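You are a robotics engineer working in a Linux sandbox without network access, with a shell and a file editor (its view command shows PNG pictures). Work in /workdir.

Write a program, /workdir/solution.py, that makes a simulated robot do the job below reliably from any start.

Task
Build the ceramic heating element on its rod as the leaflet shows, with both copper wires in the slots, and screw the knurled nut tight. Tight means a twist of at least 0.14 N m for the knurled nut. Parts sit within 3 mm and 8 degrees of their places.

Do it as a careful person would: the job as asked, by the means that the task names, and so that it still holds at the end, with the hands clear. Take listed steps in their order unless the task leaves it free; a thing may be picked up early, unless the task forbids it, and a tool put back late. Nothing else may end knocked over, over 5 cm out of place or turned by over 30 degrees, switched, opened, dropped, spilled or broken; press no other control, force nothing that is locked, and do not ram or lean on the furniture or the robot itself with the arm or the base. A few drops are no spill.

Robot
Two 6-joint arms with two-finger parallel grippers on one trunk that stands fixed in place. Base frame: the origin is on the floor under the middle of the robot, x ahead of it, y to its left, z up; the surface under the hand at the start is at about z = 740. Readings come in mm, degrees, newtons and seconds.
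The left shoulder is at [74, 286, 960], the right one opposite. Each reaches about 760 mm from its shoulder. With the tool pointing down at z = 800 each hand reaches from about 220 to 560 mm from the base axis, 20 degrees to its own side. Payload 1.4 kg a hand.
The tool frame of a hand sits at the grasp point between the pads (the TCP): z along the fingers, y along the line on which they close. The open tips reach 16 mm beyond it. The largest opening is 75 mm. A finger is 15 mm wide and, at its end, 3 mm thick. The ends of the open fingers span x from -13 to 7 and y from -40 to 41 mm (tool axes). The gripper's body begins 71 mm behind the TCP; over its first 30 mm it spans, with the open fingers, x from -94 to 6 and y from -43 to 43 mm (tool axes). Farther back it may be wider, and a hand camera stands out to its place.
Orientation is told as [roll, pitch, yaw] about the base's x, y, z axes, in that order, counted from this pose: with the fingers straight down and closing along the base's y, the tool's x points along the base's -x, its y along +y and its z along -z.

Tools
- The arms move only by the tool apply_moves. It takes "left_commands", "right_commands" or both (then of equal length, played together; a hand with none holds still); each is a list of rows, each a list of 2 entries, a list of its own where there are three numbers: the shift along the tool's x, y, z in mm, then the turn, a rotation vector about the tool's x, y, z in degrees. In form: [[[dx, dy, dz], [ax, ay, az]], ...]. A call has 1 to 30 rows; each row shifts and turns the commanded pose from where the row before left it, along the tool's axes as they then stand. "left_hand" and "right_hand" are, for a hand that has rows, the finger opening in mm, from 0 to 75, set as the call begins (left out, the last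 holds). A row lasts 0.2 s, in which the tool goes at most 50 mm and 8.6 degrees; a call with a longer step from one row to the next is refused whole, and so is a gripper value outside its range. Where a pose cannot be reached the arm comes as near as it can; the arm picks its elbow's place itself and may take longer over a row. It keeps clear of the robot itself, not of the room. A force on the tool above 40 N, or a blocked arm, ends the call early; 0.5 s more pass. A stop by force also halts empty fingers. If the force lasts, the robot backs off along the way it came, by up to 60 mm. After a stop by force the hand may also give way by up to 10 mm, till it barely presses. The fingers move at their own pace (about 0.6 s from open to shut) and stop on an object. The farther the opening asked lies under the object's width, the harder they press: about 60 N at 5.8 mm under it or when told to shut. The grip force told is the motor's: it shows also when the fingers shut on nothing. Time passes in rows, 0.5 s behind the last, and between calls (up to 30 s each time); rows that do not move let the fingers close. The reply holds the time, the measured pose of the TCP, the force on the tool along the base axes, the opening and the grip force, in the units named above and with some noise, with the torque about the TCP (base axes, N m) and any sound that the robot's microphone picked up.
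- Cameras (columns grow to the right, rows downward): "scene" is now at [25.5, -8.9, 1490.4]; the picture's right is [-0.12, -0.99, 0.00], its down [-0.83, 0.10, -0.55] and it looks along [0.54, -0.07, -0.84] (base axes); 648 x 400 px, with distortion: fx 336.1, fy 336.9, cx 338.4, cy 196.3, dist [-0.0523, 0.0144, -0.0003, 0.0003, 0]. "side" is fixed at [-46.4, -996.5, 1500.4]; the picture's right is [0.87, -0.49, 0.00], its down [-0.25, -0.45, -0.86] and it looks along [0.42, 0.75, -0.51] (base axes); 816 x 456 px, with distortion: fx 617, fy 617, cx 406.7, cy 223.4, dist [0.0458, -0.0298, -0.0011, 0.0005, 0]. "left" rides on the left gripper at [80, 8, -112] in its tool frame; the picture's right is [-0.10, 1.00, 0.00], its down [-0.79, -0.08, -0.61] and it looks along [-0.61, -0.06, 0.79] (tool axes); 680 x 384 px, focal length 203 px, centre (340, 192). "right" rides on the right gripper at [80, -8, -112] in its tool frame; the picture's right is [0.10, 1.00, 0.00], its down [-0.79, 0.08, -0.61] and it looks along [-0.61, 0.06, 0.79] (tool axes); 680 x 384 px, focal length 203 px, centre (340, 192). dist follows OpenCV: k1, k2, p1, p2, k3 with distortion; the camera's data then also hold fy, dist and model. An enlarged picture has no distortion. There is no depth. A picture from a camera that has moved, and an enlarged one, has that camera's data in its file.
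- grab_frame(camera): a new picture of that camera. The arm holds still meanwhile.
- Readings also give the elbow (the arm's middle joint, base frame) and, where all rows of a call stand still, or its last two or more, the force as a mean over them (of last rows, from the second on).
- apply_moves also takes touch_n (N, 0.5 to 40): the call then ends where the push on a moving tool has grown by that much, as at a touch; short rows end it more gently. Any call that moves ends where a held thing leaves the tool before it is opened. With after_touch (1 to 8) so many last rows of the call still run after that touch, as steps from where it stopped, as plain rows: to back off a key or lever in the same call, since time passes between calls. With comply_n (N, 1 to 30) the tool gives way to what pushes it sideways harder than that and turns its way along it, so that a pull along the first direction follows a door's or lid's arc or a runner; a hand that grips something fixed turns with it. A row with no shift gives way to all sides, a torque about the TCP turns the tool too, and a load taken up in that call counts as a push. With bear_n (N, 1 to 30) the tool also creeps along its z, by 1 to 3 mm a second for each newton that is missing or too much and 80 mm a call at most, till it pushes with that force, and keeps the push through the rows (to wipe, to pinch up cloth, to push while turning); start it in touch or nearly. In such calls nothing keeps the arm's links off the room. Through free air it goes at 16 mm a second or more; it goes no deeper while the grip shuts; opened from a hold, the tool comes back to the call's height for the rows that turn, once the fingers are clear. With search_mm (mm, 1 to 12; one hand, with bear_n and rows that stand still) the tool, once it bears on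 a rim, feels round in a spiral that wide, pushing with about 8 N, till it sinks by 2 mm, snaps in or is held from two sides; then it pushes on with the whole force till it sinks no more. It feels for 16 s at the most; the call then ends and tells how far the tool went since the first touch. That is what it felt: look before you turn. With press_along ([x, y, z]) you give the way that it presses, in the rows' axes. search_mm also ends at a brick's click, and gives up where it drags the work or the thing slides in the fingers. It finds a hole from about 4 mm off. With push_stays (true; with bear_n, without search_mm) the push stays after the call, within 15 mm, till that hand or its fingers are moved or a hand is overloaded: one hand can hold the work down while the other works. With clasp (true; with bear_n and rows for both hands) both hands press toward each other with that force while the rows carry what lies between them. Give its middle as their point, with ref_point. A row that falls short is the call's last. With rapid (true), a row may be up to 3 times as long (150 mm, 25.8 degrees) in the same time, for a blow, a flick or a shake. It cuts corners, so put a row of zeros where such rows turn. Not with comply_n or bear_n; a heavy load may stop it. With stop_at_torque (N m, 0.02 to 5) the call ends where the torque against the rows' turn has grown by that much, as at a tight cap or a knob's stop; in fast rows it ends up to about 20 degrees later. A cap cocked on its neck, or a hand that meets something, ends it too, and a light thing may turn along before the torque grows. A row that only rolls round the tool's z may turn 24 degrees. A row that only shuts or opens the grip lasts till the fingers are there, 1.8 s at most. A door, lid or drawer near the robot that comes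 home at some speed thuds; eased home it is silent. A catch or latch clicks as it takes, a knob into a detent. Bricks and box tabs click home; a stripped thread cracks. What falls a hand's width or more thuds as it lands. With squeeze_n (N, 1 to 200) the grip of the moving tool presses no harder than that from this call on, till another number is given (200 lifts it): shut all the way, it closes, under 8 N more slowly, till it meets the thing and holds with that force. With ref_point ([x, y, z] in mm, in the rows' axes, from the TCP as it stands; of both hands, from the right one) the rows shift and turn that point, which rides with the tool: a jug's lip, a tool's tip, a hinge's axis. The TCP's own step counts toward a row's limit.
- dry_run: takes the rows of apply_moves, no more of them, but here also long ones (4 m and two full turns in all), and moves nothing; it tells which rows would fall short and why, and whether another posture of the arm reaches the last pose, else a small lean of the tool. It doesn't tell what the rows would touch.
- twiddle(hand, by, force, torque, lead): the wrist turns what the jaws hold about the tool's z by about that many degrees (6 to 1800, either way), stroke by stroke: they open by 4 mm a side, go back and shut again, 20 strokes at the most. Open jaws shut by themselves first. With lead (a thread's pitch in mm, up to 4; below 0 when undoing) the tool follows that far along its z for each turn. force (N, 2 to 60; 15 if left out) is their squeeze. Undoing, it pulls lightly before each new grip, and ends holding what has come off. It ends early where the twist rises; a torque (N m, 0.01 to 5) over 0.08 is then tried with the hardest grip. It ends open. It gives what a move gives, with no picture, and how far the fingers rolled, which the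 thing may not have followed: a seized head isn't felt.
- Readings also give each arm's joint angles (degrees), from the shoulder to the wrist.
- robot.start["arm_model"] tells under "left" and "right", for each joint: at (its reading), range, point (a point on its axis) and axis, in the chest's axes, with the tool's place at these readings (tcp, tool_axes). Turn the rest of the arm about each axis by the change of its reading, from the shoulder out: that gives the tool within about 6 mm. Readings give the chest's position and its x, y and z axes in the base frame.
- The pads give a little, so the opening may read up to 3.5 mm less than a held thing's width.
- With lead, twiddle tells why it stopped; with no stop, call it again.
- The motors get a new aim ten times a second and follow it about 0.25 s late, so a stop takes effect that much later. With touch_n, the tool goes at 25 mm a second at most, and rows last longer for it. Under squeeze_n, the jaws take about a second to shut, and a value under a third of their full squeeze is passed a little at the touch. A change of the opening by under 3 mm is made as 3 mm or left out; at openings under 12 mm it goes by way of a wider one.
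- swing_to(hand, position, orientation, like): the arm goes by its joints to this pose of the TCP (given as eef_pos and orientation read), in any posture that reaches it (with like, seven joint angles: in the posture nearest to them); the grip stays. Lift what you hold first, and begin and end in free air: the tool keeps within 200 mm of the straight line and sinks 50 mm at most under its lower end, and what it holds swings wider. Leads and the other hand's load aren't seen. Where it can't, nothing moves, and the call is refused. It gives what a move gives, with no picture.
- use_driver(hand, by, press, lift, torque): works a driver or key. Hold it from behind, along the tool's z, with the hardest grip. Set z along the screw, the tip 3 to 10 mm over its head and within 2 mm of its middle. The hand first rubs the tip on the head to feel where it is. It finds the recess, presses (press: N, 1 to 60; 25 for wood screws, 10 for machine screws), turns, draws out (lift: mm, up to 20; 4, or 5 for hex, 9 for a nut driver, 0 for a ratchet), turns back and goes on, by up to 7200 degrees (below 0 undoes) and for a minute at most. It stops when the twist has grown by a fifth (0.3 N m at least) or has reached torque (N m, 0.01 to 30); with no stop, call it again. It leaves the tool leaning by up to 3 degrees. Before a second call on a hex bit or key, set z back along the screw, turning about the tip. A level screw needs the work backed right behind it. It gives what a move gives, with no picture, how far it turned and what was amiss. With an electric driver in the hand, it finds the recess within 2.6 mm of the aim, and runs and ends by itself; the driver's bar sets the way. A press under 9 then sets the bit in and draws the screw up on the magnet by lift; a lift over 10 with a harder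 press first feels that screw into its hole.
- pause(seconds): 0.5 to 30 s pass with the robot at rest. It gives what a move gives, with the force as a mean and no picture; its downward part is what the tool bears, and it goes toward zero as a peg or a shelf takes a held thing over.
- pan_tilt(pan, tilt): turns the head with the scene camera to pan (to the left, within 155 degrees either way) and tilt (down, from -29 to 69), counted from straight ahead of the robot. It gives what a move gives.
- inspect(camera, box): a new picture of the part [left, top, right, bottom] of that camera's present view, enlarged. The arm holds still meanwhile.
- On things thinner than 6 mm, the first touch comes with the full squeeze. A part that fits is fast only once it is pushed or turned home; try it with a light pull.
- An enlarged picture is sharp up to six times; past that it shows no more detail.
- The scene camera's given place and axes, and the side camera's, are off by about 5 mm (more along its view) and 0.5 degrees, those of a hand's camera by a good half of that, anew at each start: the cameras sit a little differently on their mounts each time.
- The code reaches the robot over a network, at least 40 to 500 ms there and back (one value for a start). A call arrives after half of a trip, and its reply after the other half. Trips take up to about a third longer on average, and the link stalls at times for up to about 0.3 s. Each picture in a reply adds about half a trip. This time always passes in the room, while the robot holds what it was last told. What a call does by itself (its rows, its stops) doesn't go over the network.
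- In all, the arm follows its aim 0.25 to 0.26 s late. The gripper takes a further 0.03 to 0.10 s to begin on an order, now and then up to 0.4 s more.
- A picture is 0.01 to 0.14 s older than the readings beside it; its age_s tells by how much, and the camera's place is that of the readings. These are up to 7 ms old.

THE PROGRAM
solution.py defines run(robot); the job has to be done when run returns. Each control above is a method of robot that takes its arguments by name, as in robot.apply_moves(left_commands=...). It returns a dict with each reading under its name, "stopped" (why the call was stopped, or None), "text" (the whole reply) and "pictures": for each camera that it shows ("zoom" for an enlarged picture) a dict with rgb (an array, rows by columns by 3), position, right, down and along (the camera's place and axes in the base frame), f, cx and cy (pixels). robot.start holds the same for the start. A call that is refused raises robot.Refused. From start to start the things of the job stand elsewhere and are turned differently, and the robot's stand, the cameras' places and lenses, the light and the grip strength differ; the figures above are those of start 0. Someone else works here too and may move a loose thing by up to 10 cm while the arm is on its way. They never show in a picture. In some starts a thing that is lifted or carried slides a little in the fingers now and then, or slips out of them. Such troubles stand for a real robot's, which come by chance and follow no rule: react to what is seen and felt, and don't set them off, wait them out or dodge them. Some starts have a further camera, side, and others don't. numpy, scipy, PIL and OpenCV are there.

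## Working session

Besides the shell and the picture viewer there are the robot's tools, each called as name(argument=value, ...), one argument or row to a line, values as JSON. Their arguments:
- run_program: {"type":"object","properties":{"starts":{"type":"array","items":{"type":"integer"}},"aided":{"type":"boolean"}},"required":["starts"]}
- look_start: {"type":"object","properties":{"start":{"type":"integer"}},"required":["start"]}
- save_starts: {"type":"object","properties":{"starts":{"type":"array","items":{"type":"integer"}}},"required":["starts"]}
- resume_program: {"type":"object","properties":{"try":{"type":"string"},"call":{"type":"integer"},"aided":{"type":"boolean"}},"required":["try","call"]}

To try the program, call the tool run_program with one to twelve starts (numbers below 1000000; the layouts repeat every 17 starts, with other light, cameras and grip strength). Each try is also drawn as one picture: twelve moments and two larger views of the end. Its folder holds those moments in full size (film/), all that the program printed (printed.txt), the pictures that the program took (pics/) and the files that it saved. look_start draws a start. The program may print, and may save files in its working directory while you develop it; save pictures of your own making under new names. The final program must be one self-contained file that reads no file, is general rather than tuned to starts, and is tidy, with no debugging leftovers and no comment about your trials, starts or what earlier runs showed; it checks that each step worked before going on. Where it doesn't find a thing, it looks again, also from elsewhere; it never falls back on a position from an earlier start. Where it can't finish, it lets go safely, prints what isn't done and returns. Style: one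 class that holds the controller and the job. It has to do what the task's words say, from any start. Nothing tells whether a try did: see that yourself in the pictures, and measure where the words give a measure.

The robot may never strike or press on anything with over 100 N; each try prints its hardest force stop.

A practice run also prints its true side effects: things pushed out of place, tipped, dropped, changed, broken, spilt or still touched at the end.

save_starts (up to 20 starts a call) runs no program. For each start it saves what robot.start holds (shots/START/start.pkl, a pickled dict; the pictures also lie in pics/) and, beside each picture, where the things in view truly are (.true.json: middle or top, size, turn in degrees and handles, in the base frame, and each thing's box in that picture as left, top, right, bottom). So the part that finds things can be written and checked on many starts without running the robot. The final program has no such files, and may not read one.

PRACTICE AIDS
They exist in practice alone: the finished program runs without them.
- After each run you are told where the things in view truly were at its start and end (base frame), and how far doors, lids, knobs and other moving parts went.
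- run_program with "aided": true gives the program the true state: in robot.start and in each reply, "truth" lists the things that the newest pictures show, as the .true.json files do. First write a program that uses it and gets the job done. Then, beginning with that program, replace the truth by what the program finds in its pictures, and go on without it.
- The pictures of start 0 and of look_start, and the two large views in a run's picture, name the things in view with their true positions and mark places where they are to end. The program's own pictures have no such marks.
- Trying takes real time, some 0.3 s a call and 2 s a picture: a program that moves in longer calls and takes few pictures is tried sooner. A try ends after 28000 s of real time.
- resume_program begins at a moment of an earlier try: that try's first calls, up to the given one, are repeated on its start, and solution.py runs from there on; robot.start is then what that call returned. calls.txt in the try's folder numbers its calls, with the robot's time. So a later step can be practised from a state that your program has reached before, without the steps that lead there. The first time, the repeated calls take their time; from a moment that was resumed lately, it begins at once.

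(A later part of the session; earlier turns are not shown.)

View /workdir/pics/m3.png

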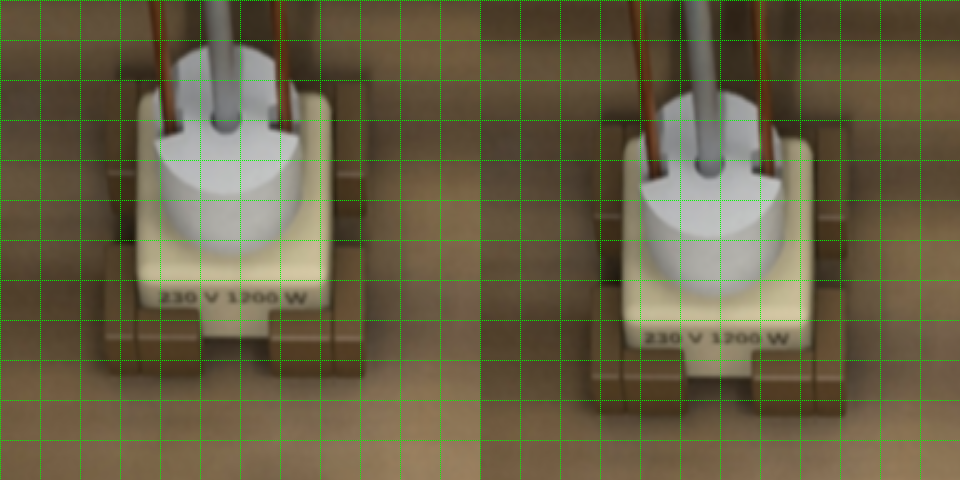

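```bash
cd /workdir && wc -l dev/p*.py && cat dev/p1_geom.py dev/p2_arm.py
```

```text
   80 dev/p1_geom.py
   76 dev/p2_arm.py
  474 dev/p3_vision.py
  242 dev/p4_control.py
  119 dev/p5_survey.py
  354 dev/p6_stack.py
  130 dev/p7_nut.py
    9 dev/p9_run.py
 1484 total
from functools import partial
from itertools import product
from types import SimpleNamespace as Record

import cv2
import numpy as np
from scipy.spatial.transform import Rotation

UP = np.array([0.0, 0.0, 1.0])


# ---------------------------------------------------------------- poses

def turn(degrees):
    """Rotation matrix of a rotation vector in degrees."""
    return cv2.Rodrigues(np.radians(np.asarray(degrees, float)))[0]


def turn_of(matrix):
    """Rotation vector in degrees of a rotation matrix."""
    return Rotation.from_matrix(matrix[:3, :3]).as_rotvec(degrees=True)


def frame(origin=(0, 0, 0), axes=None):
    """4 x 4 pose from a place and a rotation matrix."""
    pose = np.eye(4)
    pose[:3, 3] = origin
    if axes is not None:
        pose[:3, :3] = axes
    return pose


def spin(degrees):
    return frame(axes=turn([0, 0, degrees]))


def inverse(pose):
    return frame(-pose[:3, :3].T @ pose[:3, 3], pose[:3, :3].T)


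def place(pose, points):
    return np.asarray(points, float) @ pose[:3, :3].T + pose[:3, 3]


def nudged(pose, shift=(0, 0, 0), degrees=(0, 0, 0)):
    """The pose shifted, and turned about its own origin, along the base axes."""
    return frame(pose[:3, 3] + shift, turn(degrees) @ pose[:3, :3])


def difference(pose, other):
    """Shift and turn (base axes) that lead from `other` to `pose`."""
    return np.r_[pose[:3, 3] - other[:3, 3], turn_of(pose[:3, :3] @ other[:3, :3].T)]


def length(vector):
    return np.linalg.norm(vector, axis=-1)


def unit(vector):
    return vector / np.maximum(length(vector), 1e-9)[..., None]


def angle(a, b):
    return np.degrees(np.arccos(np.clip(unit(a) @ unit(b), -1, 1)))


def swing(a, b):
    """Shortest rotation that takes direction a to direction b."""
    axis = np.cross(a, b)
    if length(axis) < 1e-9:
        axis = np.cross(a, [0.6, 0.8, 0.0])
    return turn(unit(axis) * angle(a, b))


def heading(vector):
    return np.degrees(np.arctan2(vector[1], vector[0]))


def wrapped(degrees, period=360.0):
    return (degrees + period / 2) % period - period / 2


def tool_axes(yaw, lean):
    """Axes of a tool that points down, leaned forward along the heading `yaw`."""
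    return turn([0, 0, yaw]) @ turn([0, -lean, 0]) @ np.diag([-1.0, 1.0, -1.0])


def route(corners, pace):
    """Poses along straight lines through `corners`, at most `pace` mm and 8 degrees apart."""
    poses = []
    for start, end in zip(corners, corners[1:]):
        way = difference(end, start)
        count = int(max(length(way[:3]) / pace, length(way[3:]) / 8)) + 1
        poses += [nudged(start, way[:3] * i / count, way[3:] * i / count) for i in range(1, count + 1)]
    return poses


# ---------------------------------------------------------------- arms

SPARE_REACH = 8.0


def arm_of(model, chest):
    """Kinematic data, in the base frame, of the joints that can move."""
    limits = np.array(model["range"], float)
    used = limits[:, 1] > limits[:, 0]
    axes = Rotation.from_matrix(np.array(model["tool_axes"]).T).as_matrix()
    return Record(used=used, limits=limits[used], rest=np.array(model["at"])[used],
                  points=place(chest, model["point"])[used],
                  axes=unit(np.array(model["axis"])[used] @ chest[:3, :3].T),
                  tool=chest @ frame(model["tcp"], axes), offset=np.zeros(3))


def chain(arm, joints):
    """Tool poses, joint axes and joint points for rows of joint angles."""
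    joints = np.atleast_2d(joints)
    link = np.tile(np.eye(4), (len(joints), 1, 1))
    axes, points = [], []
    for axis, point, moved in zip(arm.axes, arm.points, np.radians(joints - arm.rest).T):
        axes.append(link[:, :3, :3] @ axis)
        points.append(link[:, :3, :3] @ point + link[:, :3, 3])
        step = np.tile(np.eye(4), (len(joints), 1, 1))
        step[:, :3, :3] = Rotation.from_rotvec(moved[:, None] * axis).as_matrix()
        step[:, :3, 3] = point - step[:, :3, :3] @ point
        link = link @ step
    return link @ arm.tool, np.stack(axes, 1), np.stack(points, 1)


def solve(arm, poses):
    """Joint angles for each pose, and the room that the arm has there.

    That is the least of the joints' degrees from their limits and the mm that it can stretch with some to spare.
    """
    poses = np.reshape(poses, (-1, 4, 4))
    wrist = poses[:, :3, 3] - 150 * poses[:, :3, 2] - arm.points[0]
    joints = np.tile([0.0, 25.0, 100.0, 20.0, 90.0, 0.0], (len(poses), 1))
    joints[:, 0] = np.degrees(np.arctan2(wrist[:, 1], wrist[:, 0]))
    for _ in range(20):
        tool, axes, points = chain(arm, joints)
        twist = Rotation.from_matrix(poses[:, :3, :3] @ tool[:, :3, :3].transpose(0, 2, 1))
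        error = np.hstack([poses[:, :3, 3] - tool[:, :3, 3], 200 * twist.as_rotvec()])
        if length(error).max() < 0.01:
            break
        slopes = np.dstack([np.cross(axes, tool[:, None, :3, 3] - points), 200 * axes])
        normal = slopes @ slopes.transpose(0, 2, 1) + 20 * np.eye(6)
        step = np.degrees(np.linalg.solve(normal, slopes @ error[..., None])[..., 0])
        joints += step / np.maximum(1, np.abs(step).max(1, keepdims=True) / 25)
        joints = np.clip(joints, *arm.limits.T)
    stretch = length(np.diff(arm.points[1:4], axis=0)).sum() - length(points[:, 3] - points[:, 1])
    room = np.c_[joints - arm.limits[:, 0], arm.limits[:, 1] - joints, stretch - SPARE_REACH].min(1)
    return joints, np.where(length(error) < 0.5, room, -99)


def strain(room):
    """The cost of a pose in which the arm has this much room."""
    return np.maximum(0, 25 - room) ** 2 / 90
```

```bash
cd /workdir && cat dev/p3_vision.py
```

```text
# ---------------------------------------------------------------- shapes

SLOT_HALF_ANGLE = np.radians(15.0)
SLOT_FLOOR = 10.3
ROD_LENGTH = 136.0
ROD_RADIUS = 2.9
WIRE_OFFSET = 13.78
WIRE_RADIUS = 1.56
WIRE_DROP = 33.8
THREAD_LENGTH = 21.8
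HEAD_HEIGHT = 162.0
POST_HEIGHT = 9.0
BOARD = np.array([270.0, 130.0, 12.0])
TABLE_HEIGHT = 740.0


def solid(profile, rims=None, slots=False, windows=False, at=(0, 0, 0)):
    """A turned body. `profile` holds (radius, z) from top to bottom; `rims` are its sharp edges.

    A body without any only hides what lies behind it.
    """
    return Record(profile=np.array(profile, float), slots=slots, windows=windows,
                  rims=range(len(profile)) if rims is None else rims, at=np.array(at, float))


def kind_of(name, height, radius, colour, body, flips=True, waist=0.0):
    """A kind of part. One that `flips` may go on the rod with either face up; it is held at its `waist`."""
    return Record(name=name, height=height, radius=radius, tint=np.array(colour), model=[body], slots=body.slots,
                  flips=flips, waist=waist)


SPACER = kind_of("cold spacer", 22, 18.0, (0.0, 0.02),
                 solid([(3.6, 11), (18, 11), (18, -11), (3.6, -11)], slots=True))
BOBBIN = kind_of("wound bobbin", 28, 18.0, (0.08, 0.23),
                 solid([(3.6, 14), (18, 14), (18, -14), (3.6, -14)], slots=True, windows=True))
DISC = kind_of("end disc", 12, 18.0, (0.48, 0.3),
               solid([(3.5, 5.95), (13.95, 5.95), (17.8, 1.9), (17.8, -5.95), (3.5, -5.95)]), False, -2.0)
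WASHER = kind_of("thick washer", 4, 11.0, (0.0, 0.0),
                 solid([(4.3, 2), (10.7, 2), (11, 1.7), (11, -1.7), (10.7, -2), (4.3, -2)], range(4)))
NUT = kind_of("knurled nut", 14, 13.0, (0.19, 0.74),
              solid([(3.3, 6.95), (11.75, 6.95), (12.6, 6.05), (12.6, -2.75), (11.75, -3.2), (7, -3.2), (7, -6.85),
                     (3.3, -6.85)], (0, 1, 2, 3, 5, 6, 7)), False, 1.7)
COVERED_DISC = DISC.model + [solid([(0, 10.3), (12, 10.3), (12, 5.9), (0, 5.9)], ())]
ORDER = [SPACER, BOBBIN, BOBBIN, BOBBIN, DISC, WASHER, NUT]
KINDS = [SPACER, BOBBIN, DISC, WASHER, NUT]
FLIP = frame(axes=turn([180, 0, 0]))


def overturn(kind):
    """The move that turns a part upside down about its waist."""
    return frame(2 * kind.waist * UP) @ FLIP


def extent(kind, pose):
    """How far a part in this pose reaches sideways, and up or down, from its middle."""
    cosine = min(1.0, abs(pose[2, 2]))
    sine, half = np.sqrt(1 - cosine ** 2), kind.height / 2
    return np.hypot(kind.radius, half * sine), half * cosine + kind.radius * sine


def levelled(kind, pose):
    """The pose with the part's upper face counted as its top, and made level if it nearly is."""
    if kind.flips and pose[2, 2] < 0:
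        pose = pose @ FLIP
    if abs(pose[2, 2]) < np.cos(np.radians(13)):
        return pose
    return frame(pose[:3, 3], swing(pose[:3, 2], UP * np.sign(pose[2, 2])) @ pose[:3, :3])


def head_model(bare):
    """The top `bare` mm of the rod and its wires. The origin is the rod's tip, the wires lie on x."""
    levels = [0, -1.65, -min(THREAD_LENGTH, bare - 0.1), -bare]
    rod = solid([(0, 0), *zip([2.0] + [ROD_RADIUS] * 3, levels), (0, -bare)],
                (1, 3) if bare > THREAD_LENGTH + 2 else (1,))
    if bare < WIRE_DROP + 10:
        return [rod]
    wire = [(0, -WIRE_DROP), (0.7, -WIRE_DROP), (WIRE_RADIUS, -WIRE_DROP - 1.7), (WIRE_RADIUS, -bare), (0, -bare)]
    return [rod] + [solid(wire, (1,), at=(side * WIRE_OFFSET, 0, 0)) for side in (1, -1)]


def bare_rod(stacked):
    """How much of the rod stands free above the first so many parts."""
    return ROD_LENGTH - sum(kind.height for kind in ORDER[:stacked])


def stack_model(stacked):
    """The free end of the rod, and below it the topmost wide part."""
    count = min(stacked, ORDER.index(WASHER))
    top = ORDER[count - 1]
    bodies = COVERED_DISC if count < stacked else top.model if count else []
    middle = -UP * (bare_rod(count) + top.height / 2)
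    return head_model(bare_rod(stacked)) + [solid(body.profile, body.rims, body.slots, at=middle) for body in bodies]


def inside(body, points):
    local = points - body.at
    radius, z = np.hypot(local[..., 0], local[..., 1]), local[..., 2]
    wall = body.profile[1:-1][::-1]
    outer = np.interp(z, wall[:, 1] + np.arange(len(wall)) * 1e-6, wall[:, 0])
    hit = (z > wall[0, 1] + 0.05) & (z < wall[-1, 1] - 0.05)
    hit &= (radius < outer - 0.05) & (radius > body.profile[:, 0].min() + 0.05)
    if body.slots:
        beside = np.abs(local[..., 1]) > np.abs(local[..., 0]) * np.tan(SLOT_HALF_ANGLE) + 0.05
        hit &= (radius < SLOT_FLOOR - 0.05) | beside
    return hit


def polar(radius, phi, z):
    return np.array([radius * np.cos(phi), radius * np.sin(phi), z])


def segment(start, end, count):
    """Points and tangents along a straight edge."""
    share = (np.arange(count)[:, None] + 0.5) / count
    return np.hstack([start + (end - start) * share, np.tile(unit(end - start), (count, 1))])


def arc(radius, z, first, last, count):
    """Points and tangents along a level arc."""
    phi = first + (last - first) * (np.arange(count) + 0.5) / count
    return np.c_[radius * np.cos(phi), radius * np.sin(phi), np.full(count, z), -np.sin(phi), np.cos(phi), 0 * phi]


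def fixed_edges(body):
    """The sharp edges of a body."""
    found, half = [], SLOT_HALF_ANGLE
    for radius, z in body.profile[list(body.rims)]:
        if not (body.slots and radius > SLOT_FLOOR):
            found.append(arc(radius, z, 0, 2 * np.pi, max(24, int(6.3 * radius))))
            continue
        for middle in (0, np.pi):
            found.append(arc(radius, z, middle + half, middle + np.pi - half, 45))
            found.append(arc(SLOT_FLOOR, z, middle - half, middle + half, 5))
            found += [segment(polar(SLOT_FLOOR, phi, z), polar(radius, phi, z), 7)
                      for phi in (middle - half, middle + half)]
    radius, top, bottom = body.profile[:, 0].max(), body.profile[0, 1], body.profile[-1, 1]
    if body.slots:
        found += [segment(polar(radius, phi, top), polar(radius, phi, bottom), int(top - bottom))
                  for phi in (-half, half, np.pi - half, np.pi + half)]
    if body.windows:
        for middle in np.radians([45, 90, 135, 225, 270, 315]):
            found += [segment(polar(radius, phi, 11.8), polar(radius, phi, -11.8), 10)
                      for phi in (middle - 0.12, middle + 0.12)]
            found += [arc(radius, z, middle - 0.08, middle + 0.08, 2) for z in (11.8, -11.8)]
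    return np.vstack(found)


def edges(body, eye):
    """Sharp edges and silhouettes of a body as seen from `eye`: rows of point and tangent."""
    if not hasattr(body, "sharp"):
        body.sharp = fixed_edges(body)
    found, eye = [body.sharp], eye - body.at
    for (r1, z1), (r2, z2) in zip(body.profile[1:-2], body.profile[2:-1]):
        if z1 - z2 < 1.2:
            continue
        cosine = (r1 + (r2 - r1) * (eye[2] - z1) / (z2 - z1)) / length(eye[:2])
        for side in (1, -1) if abs(cosine) < 0.98 else ():
            phi = np.arctan2(eye[1], eye[0]) + side * np.arccos(cosine)
            if not (body.slots and abs(np.sin(phi)) < np.sin(SLOT_HALF_ANGLE)):
                found.append(segment(polar(r1, phi, z1), polar(r2, phi, z2), int(np.clip(z1 - z2, 8, 70))))
    return np.vstack(found) + np.r_[body.at, 0, 0, 0]


# ---------------------------------------------------------------- fitting shapes to pictures

RAY_STEPS = np.array([0.3, 0.7, 1.3, 2, 3, 4.5, 6, 8, 10, 13, 16, 20, 24, 28, 33, 39, 46])
FAINT_EDGE = 0.04
SEEN = 0.42


def view_of(picture):
    left, _, right = np.linalg.svd(np.array([picture["right"], picture["down"], picture["along"]], float))
    rgb = picture["rgb"].astype(np.float32)
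    return Record(eye=np.array(picture["position"], float), axes=left @ right, f=picture["f"],
                  centre=np.array([picture["cx"], picture["cy"]]) - 0.5, size=np.array(rgb.shape[1::-1]),
                  rgb=cv2.GaussianBlur(rgb, (0, 0), 0.8), fields={}, screens=[])


def project(view, points):
    local = (points - view.eye) @ view.axes.T
    return view.centre + view.f * local[..., :2] / local[..., 2:]


def ray(view, pixels):
    plane = (np.asarray(pixels, float) - view.centre) / view.f
    return unit(plane @ view.axes[:2] + view.axes[2])


def outline(view, model, pose):
    """The model's edge points that the view shows: their places, pixels and picture normals."""
    eye = place(inverse(pose), view.eye)
    found = np.vstack([edges(body, eye) for body in model if len(body.rims)])
    sight = found[:, None, :3] + unit(eye - found[:, :3])[:, None] * RAY_STEPS[:, None]
    hidden = np.any([inside(body, sight).any(1) for body in model], 0)
    for test, where in view.screens:
        hidden |= test(place(inverse(where) @ pose, sight)).any(1)
    points = place(pose, found[:, :3])
    pixels = project(view, points)
    along = unit(project(view, points + 0.05 * found[:, 3:] @ pose[:3, :3].T) - pixels)
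    shown = ~hidden & np.all((pixels > 3) & (pixels < view.size - 4), 1)
    return points[shown], pixels[shown], along[shown, ::-1] * [-1, 1]


def nearest_edges(view, pixels, normals, reach):
    """Distance along each normal to the likeliest edge within `reach` pixels, and its weight."""
    steps = np.arange(-reach - 1, reach + 1.01, 0.5)
    colours = 0
    for aside in (-2, 0, 2):
        spots = pixels[:, None] + steps[:, None] * normals[:, None] + aside * normals[:, None, ::-1] * [1, -1]
        colours = colours + cv2.remap(view.rgb, spots.astype(np.float32), None, cv2.INTER_LINEAR,
                                      borderMode=cv2.BORDER_REPLICATE) / 3
    slope = length(colours[:, 2:] - colours[:, :-2]) / (colours.mean((1, 2))[:, None] + 10)
    steps, middle = steps[2:-2], slope[:, 1:-1]
    merit = (middle >= slope[:, :-2]) & (middle > slope[:, 2:])
    merit = merit * np.sqrt(middle) * np.exp(-(steps / reach) ** 2)
    best, row = merit.argmax(1), np.arange(len(pixels))
    before, peak, after = slope[row, best], slope[row, best + 1], slope[row, best + 2]
    distance = steps[best] + 0.25 * (before - after) / np.minimum(before - 2 * peak + after, -1e-9)
    found = merit.max(1) > 0
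    return np.where(found, distance, 0), found * peak ** 2 / (peak ** 2 + FAINT_EDGE ** 2)


def refine(view, model, pose, doubt, reaches=(8, 5, 3, 2, 2, 2)):
    """Fit the pose to the edges in the view.

    `doubt` tells how far it may be off: in mm, in degrees and, where that differs, in mm of depth.
    """
    spring, expected = np.diag(10 / np.repeat(doubt[:2], 3) ** 2), pose
    sight = unit(pose[:3, 3] - view.eye)
    spring[:3, :3] += np.outer(sight, sight) * (10 / doubt[2 % len(doubt)] ** 2 - spring[0, 0])
    for reach in reaches:
        points, pixels, normals = outline(view, model, pose)
        if len(points) < 20:
            return Record(pose=pose, score=0.0)
        local = (points - view.eye) @ view.axes.T
        depth = local[:, 2:]
        pull = np.hstack([normals, -(normals * local[:, :2]).sum(1, keepdims=True) / depth])
        pull = pull * view.f / depth @ view.axes
        slopes = np.hstack([pull, np.radians(np.cross(points - pose[:3, 3], pull))])
        distance, weight = nearest_edges(view, pixels, normals, reach)
        step, back = np.zeros(6), spring @ difference(expected, pose)
        for slack in reach * np.array([0.8, 0.8, 0.5, 0.5, 0.5, 0.5]):
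            trust = weight / (1 + ((distance - slopes @ step) / slack) ** 2) ** 2
            step = np.linalg.solve(slopes.T * trust @ slopes + spring, slopes.T @ (trust * distance) + back)
        pose = nudged(pose, step[:3], step[3:])
    return Record(pose=pose, score=float(np.mean(weight * np.exp(-(distance - slopes @ step) ** 2))))


def edge_field(view, shrink):
    """Strength and doubled direction of the picture's edges, at a reduced size."""
    if shrink not in view.fields:
        level = np.log(view.rgb + 10)
        gx, gy = cv2.Sobel(level, -1, 1, 0) / 8, cv2.Sobel(level, -1, 0, 1) / 8
        xx, yy, xy = (gx * gx).sum(2), (gy * gy).sum(2), (gx * gy).sum(2)
        field = np.dstack([xx - yy, 2 * xy]) / (xx + yy + FAINT_EDGE ** 2)[..., None]
        view.fields[shrink] = cv2.GaussianBlur(field, (0, 0), 0.8 * shrink)[::shrink, ::shrink]
    return view.fields[shrink]


def doubled(normals):
    """Directions at twice the angle, so that opposite ones become the same."""
    return np.c_[normals[:, 0] ** 2 - normals[:, 1] ** 2, 2 * normals[:, 0] * normals[:, 1]]


def sweep(view, model, pose, reach, shrink=2):
    """Slide the model's outline up to `reach` mm across the picture, to where it lies on edges."""
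    _, pixels, normals = outline(view, model, pose)
    if len(pixels) < 20:
        return Record(pose=pose, score=0.0)
    margin = int(reach * view.f / length(pose[:3, 3] - view.eye) / shrink) + 1
    cells = np.round(pixels / shrink).astype(int)
    low, high = cells.min(0), cells.max(0) + 1
    field = np.pad(edge_field(view, shrink), ((margin, margin), (margin, margin), (0, 0)))
    pattern = np.zeros((*(high - low)[::-1], field.shape[2]), np.float32)
    layers = np.c_[doubled(normals), np.ones(len(cells))][:, :field.shape[2]]
    np.add.at(pattern, tuple((cells - low).T[::-1]), layers / len(cells))
    window = field[low[1]:high[1] + 2 * margin, low[0]:high[0] + 2 * margin]
    _, score, _, at = cv2.minMaxLoc(cv2.matchTemplate(window, pattern, cv2.TM_CCORR))
    aim = ray(view, project(view, pose[:3, 3]) + (np.array(at) - margin) * shrink)
    about_eye = frame(view.eye, swing(pose[:3, 3] - view.eye, aim)) @ frame(-view.eye)
    return Record(pose=about_eye @ pose, score=score)


def score_of(fit):
    return fit.score


def locate(view, model, guesses, reach, doubt, tries=3, merit=score_of):
    """Best fit of the model within `reach` mm of any of the guessed poses."""
    swept = []
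    for guess in guesses:
        sight = guess[:3, 3] - view.eye
        count = min(5, int(min(reach, 2 * doubt[2 % len(doubt)]) / length(sight) / 0.04 + 0.5))
        swept += [sweep(view, model, nudged(guess, sight * 0.04 * k), reach) for k in range(-count, count + 1)]
    swept.sort(key=lambda fit: -fit.score)
    return max((refine(view, model, fit.pose, doubt) for fit in swept[:tries]), key=merit)


def agreement(view, kind, fit):
    """How well the picture's edges run along all of a part's outline, from 0 to 1.

    Each direction counts alike, and inner edges as much as outer ones: a straight line or a plain ring will not do.
    """
    points, pixels, normals = outline(view, kind.model, fit.pose)
    field = edge_field(view, 1)[tuple(np.round(pixels).astype(int).T[::-1])][:, :2]
    inner = length(place(inverse(fit.pose), points)[:, :2]) < 0.85 * kind.radius
    groups = np.maximum(0, np.vstack([doubled(normals).T, -doubled(normals).T])) ** 2
    groups = np.vstack([groups * inner, groups * ~inner])
    sizes = groups.sum(1) + 0.1
    matches = groups @ (field * doubled(normals)).sum(1) / sizes
    return np.average(np.sqrt(np.maximum(0, matches)), weights=0.08 + sizes / (sizes + 3)) ** 2


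def outdo(view, kind, fit, doubt):
    """The best of a fit and its look-alikes: the part with its slots elsewhere, or upside down."""
    turns = [spin(degrees) for degrees in range(15, 180 * kind.slots, 15)] + [overturn(kind)] * (not kind.flips)
    fits = [fit, *(refine(view, kind.model, fit.pose @ turned, doubt, (4, 3, 2, 2)) for turned in turns)]
    return max(fits, key=lambda rival: rival.score + agreement(view, kind, rival))


def keep_turn(kind, pose, earlier):
    """A round part's turn about its axis cannot be seen: it keeps the one it had."""
    if kind.slots:
        return pose
    return frame(pose[:3, 3], swing(earlier[:3, 2], pose[:3, 2]) @ earlier[:3, :3])


# ---------------------------------------------------------------- searching the table

WOOD = np.array([0.19, 0.3])
GLARE = 235
MAP_CELL = 2.0
MAP = np.mgrid[220:820:MAP_CELL, -560:560:MAP_CELL, 0:1][..., 0].transpose(1, 2, 0)


def tint(rgb):
    """A colour without its brightness: the log ratios of red to green and of green to blue."""
    level = np.log(rgb + 6.0)
    return level[..., :2] - level[..., 1:]


def shows(view, point, margin):
    """Whether the view shows the point with `margin` mm to spare all round."""
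    depth, pixel = (point - view.eye) @ view.axes[2], project(view, point)
    return depth > 0 and min(*pixel, *(view.size - pixel)) > margin * view.f / depth


def colours_at(view, points):
    pixels = project(view, points).astype(np.float32)
    return cv2.remap(view.rgb, pixels, None, cv2.INTER_LINEAR, borderMode=cv2.BORDER_REPLICATE)


def off_tint(kind, rgb):
    """How far colours are from a part's, from 0 to 1. What is overexposed may be paler than the part."""
    palest = kind.tint * np.where(rgb.max(-1, keepdims=True) > GLARE, 0.6, 1)
    return np.interp(length(tint(rgb) - np.clip(tint(rgb), palest, kind.tint)), [0.12, 0.3], [0, 1])


def cut_out(view, kind):
    """The view with a third layer in its edge fields, which keeps a swept outline on the part's colour."""
    astray = cv2.erode(cv2.blur(off_tint(kind, view.rgb).astype(np.float32), (3, 3)), np.ones((7, 7)))
    fields = {shrink: np.dstack([edge_field(view, shrink), -astray[::shrink, ::shrink]]) for shrink in (1, 2)}
    return Record(**{**vars(view), "fields": fields})


def stain(view, kind, pose):
    """The share of a part in this pose that the view shows in another colour than the part's."""
    rings = np.array([arc(radius - 1.8, z - 1.2 * np.sign(z), 0, 2 * np.pi, 100)[:, :3]
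                      for radius, z in kind.model[0].profile if radius > 10])
    return off_tint(kind, cv2.blur(colours_at(view, place(pose, rings)), (5, 1))).mean()


def has_tint(view, kind, spot, reach):
    """Whether a patch of the part's colour lies within `reach` mm of `spot`."""
    steps = np.linspace(-reach, reach, 25)
    patch = spot + steps[:, None, None] * view.axes[0] + steps[:, None] * view.axes[1]
    return np.sum(off_tint(kind, colours_at(view, patch)) < 0.06) > 20


def find_board(view):
    """Best fit of the board's top, with x along its length and y away from the robot.

    In light and in shade, the wood is redder than the table all along its edge.
    """
    places = MAP + UP * (TABLE_HEIGHT + BOARD[2])
    redness = tint(colours_at(view, places))[..., 0]
    cells = MAP_CELL * np.mgrid[-160:161, -160:161].transpose(1, 2, 0)

    def fit_at(yaw):
        axes = turn([0, 0, yaw])
        depth = (BOARD[:2] - np.abs(cells @ axes[:2, :2])).min(-1)
        band = depth * np.exp(-(depth / 9) ** 2)
        band /= np.where(band > 0, band[band > 0].sum(), -band[band < 0].sum())
        _, contrast, _, at = cv2.minMaxLoc(cv2.filter2D(redness, -1, band))
        return Record(pose=frame(places[at[::-1]], axes), score=contrast)

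    rough = max(map(fit_at, range(-180, 0, 3)), key=score_of)
    return max(map(fit_at, heading(rough.pose[:3, 0]) + np.linspace(-2, 2, 9)), key=score_of)


def balanced(view, head):
    """The view without the colour cast that it shows on the board."""
    wood = place(head, [(x, y, -HEAD_HEIGHT) for x in range(-260, 261, 10) for y in range(-120, 121, 10)])
    wood = [spot for spot in wood if shows(view, spot, 0)]
    if len(wood) > 30:
        red, yellow = np.median(tint(colours_at(view, np.array([wood]))), (0, 1)) - WOOD
        view.rgb *= np.exp([-red, 0, yellow])
    return view


def peaks(view, places, strength, least):
    """The places in view where `strength` has a peak, the strongest first."""
    found = (strength > least) & (strength == cv2.dilate(strength, np.ones((17, 17))))
    return [spot for spot in places[found][np.argsort(-strength[found])] if shows(view, spot, 0)]


def changed_spots(view, earlier):
    """Places that an earlier view showed otherwise."""
    places = MAP + UP * (TABLE_HEIGHT + 20)
    change = np.log(colours_at(view, places) + 15) - np.log(colours_at(earlier, places) + 15)
    change = length(cv2.GaussianBlur(change, (0, 0), 1) - cv2.GaussianBlur(change, (0, 0), 15))
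    return peaks(view, places, cv2.GaussianBlur(change, (0, 0), 3), 0.07)


def round_spots(view):
    """Places where edges close round something of a part's size."""
    places = MAP + UP * (TABLE_HEIGHT + 25)
    gx, gy = np.gradient(np.log(colours_at(view, places) + 10), axis=(0, 1))
    field = ((gx + 1j * gy) ** 2).sum(2) / ((gx * gx + gy * gy).sum(2) + FAINT_EDGE ** 2)
    x, y = MAP_CELL * np.mgrid[-16:17, -16:17]
    phi, roundness = np.arctan2(y, x), 0
    for radius in (11, 13, 16, 19, 22):
        sectors = []
        for middle in np.radians(np.arange(0, 360, 60)):
            weight = np.exp(-((np.hypot(x, y) - radius) / 2.5) ** 2) * np.maximum(0, np.cos(phi - middle)) ** 2
            sectors.append(cv2.filter2D(field.real, -1, weight * np.cos(2 * phi) / weight.sum())
                           + cv2.filter2D(field.imag, -1, weight * np.sin(2 * phi) / weight.sum()))
        roundness = np.maximum(roundness, np.sort(sectors, 0)[:4].mean(0))
    return peaks(view, places, roundness, 0.12)


def stances(kind, tilts):
    """Turns that put a part's axis at these angles from where it was."""
    return [frame(axes=turn([0, 0, bearing]) @ turn([0, tilt, 0]) @ turn([0, 0, spin - bearing]))
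            for tilt in tilts for bearing in range(0, 360 if tilt % 180 else 1, 30)
            for spin in range(0, 180 if kind.slots else 1, 36 if tilt else 20)]


def likeness(view, kind, fit):
    """How well edges and colour bear out a fit: about 0.7 for the part itself, under 0.5 for other things."""
    return (fit.score + 3 * agreement(view, kind, fit)) / 4 - 0.5 * stain(view, kind, fit.pose)


def best_stance(view, kind, pose, tilts, reach):
    """Best fit of a part within `reach` mm of the pose, and tilted from it by one of `tilts`."""
    guesses, merit = [pose @ stance for stance in stances(kind, tilts)], partial(likeness, view, kind)
    fit = locate(view, kind.model, guesses, reach, (10, 15, 3), 8 if kind.slots else 30, merit)
    fit = outdo(view, kind, fit, (10, 8, 3))
    return Record(kind=kind, pose=fit.pose, score=merit(fit))


def recognise(view, kind, spot, reach):
    """Best fit of a part within `reach` mm of `spot`, however it may lie."""
    view = cut_out(view, kind)
    standing = best_stance(view, kind, frame(spot), (0,), reach)
    if standing.score > 0.66:
        return standing
    tilts = (25, 45, 67, 90) if kind.flips else (25, 45, 67, 90, 115, 145, 180)
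    lying = best_stance(view, kind, frame(spot), tilts, reach)
    if lying.score > 0.2:
        lying = max(lying, best_stance(view, kind, lying.pose, (0, 18), 6), key=score_of)
    return standing if standing.score > lying.score - 0.04 else lying
```

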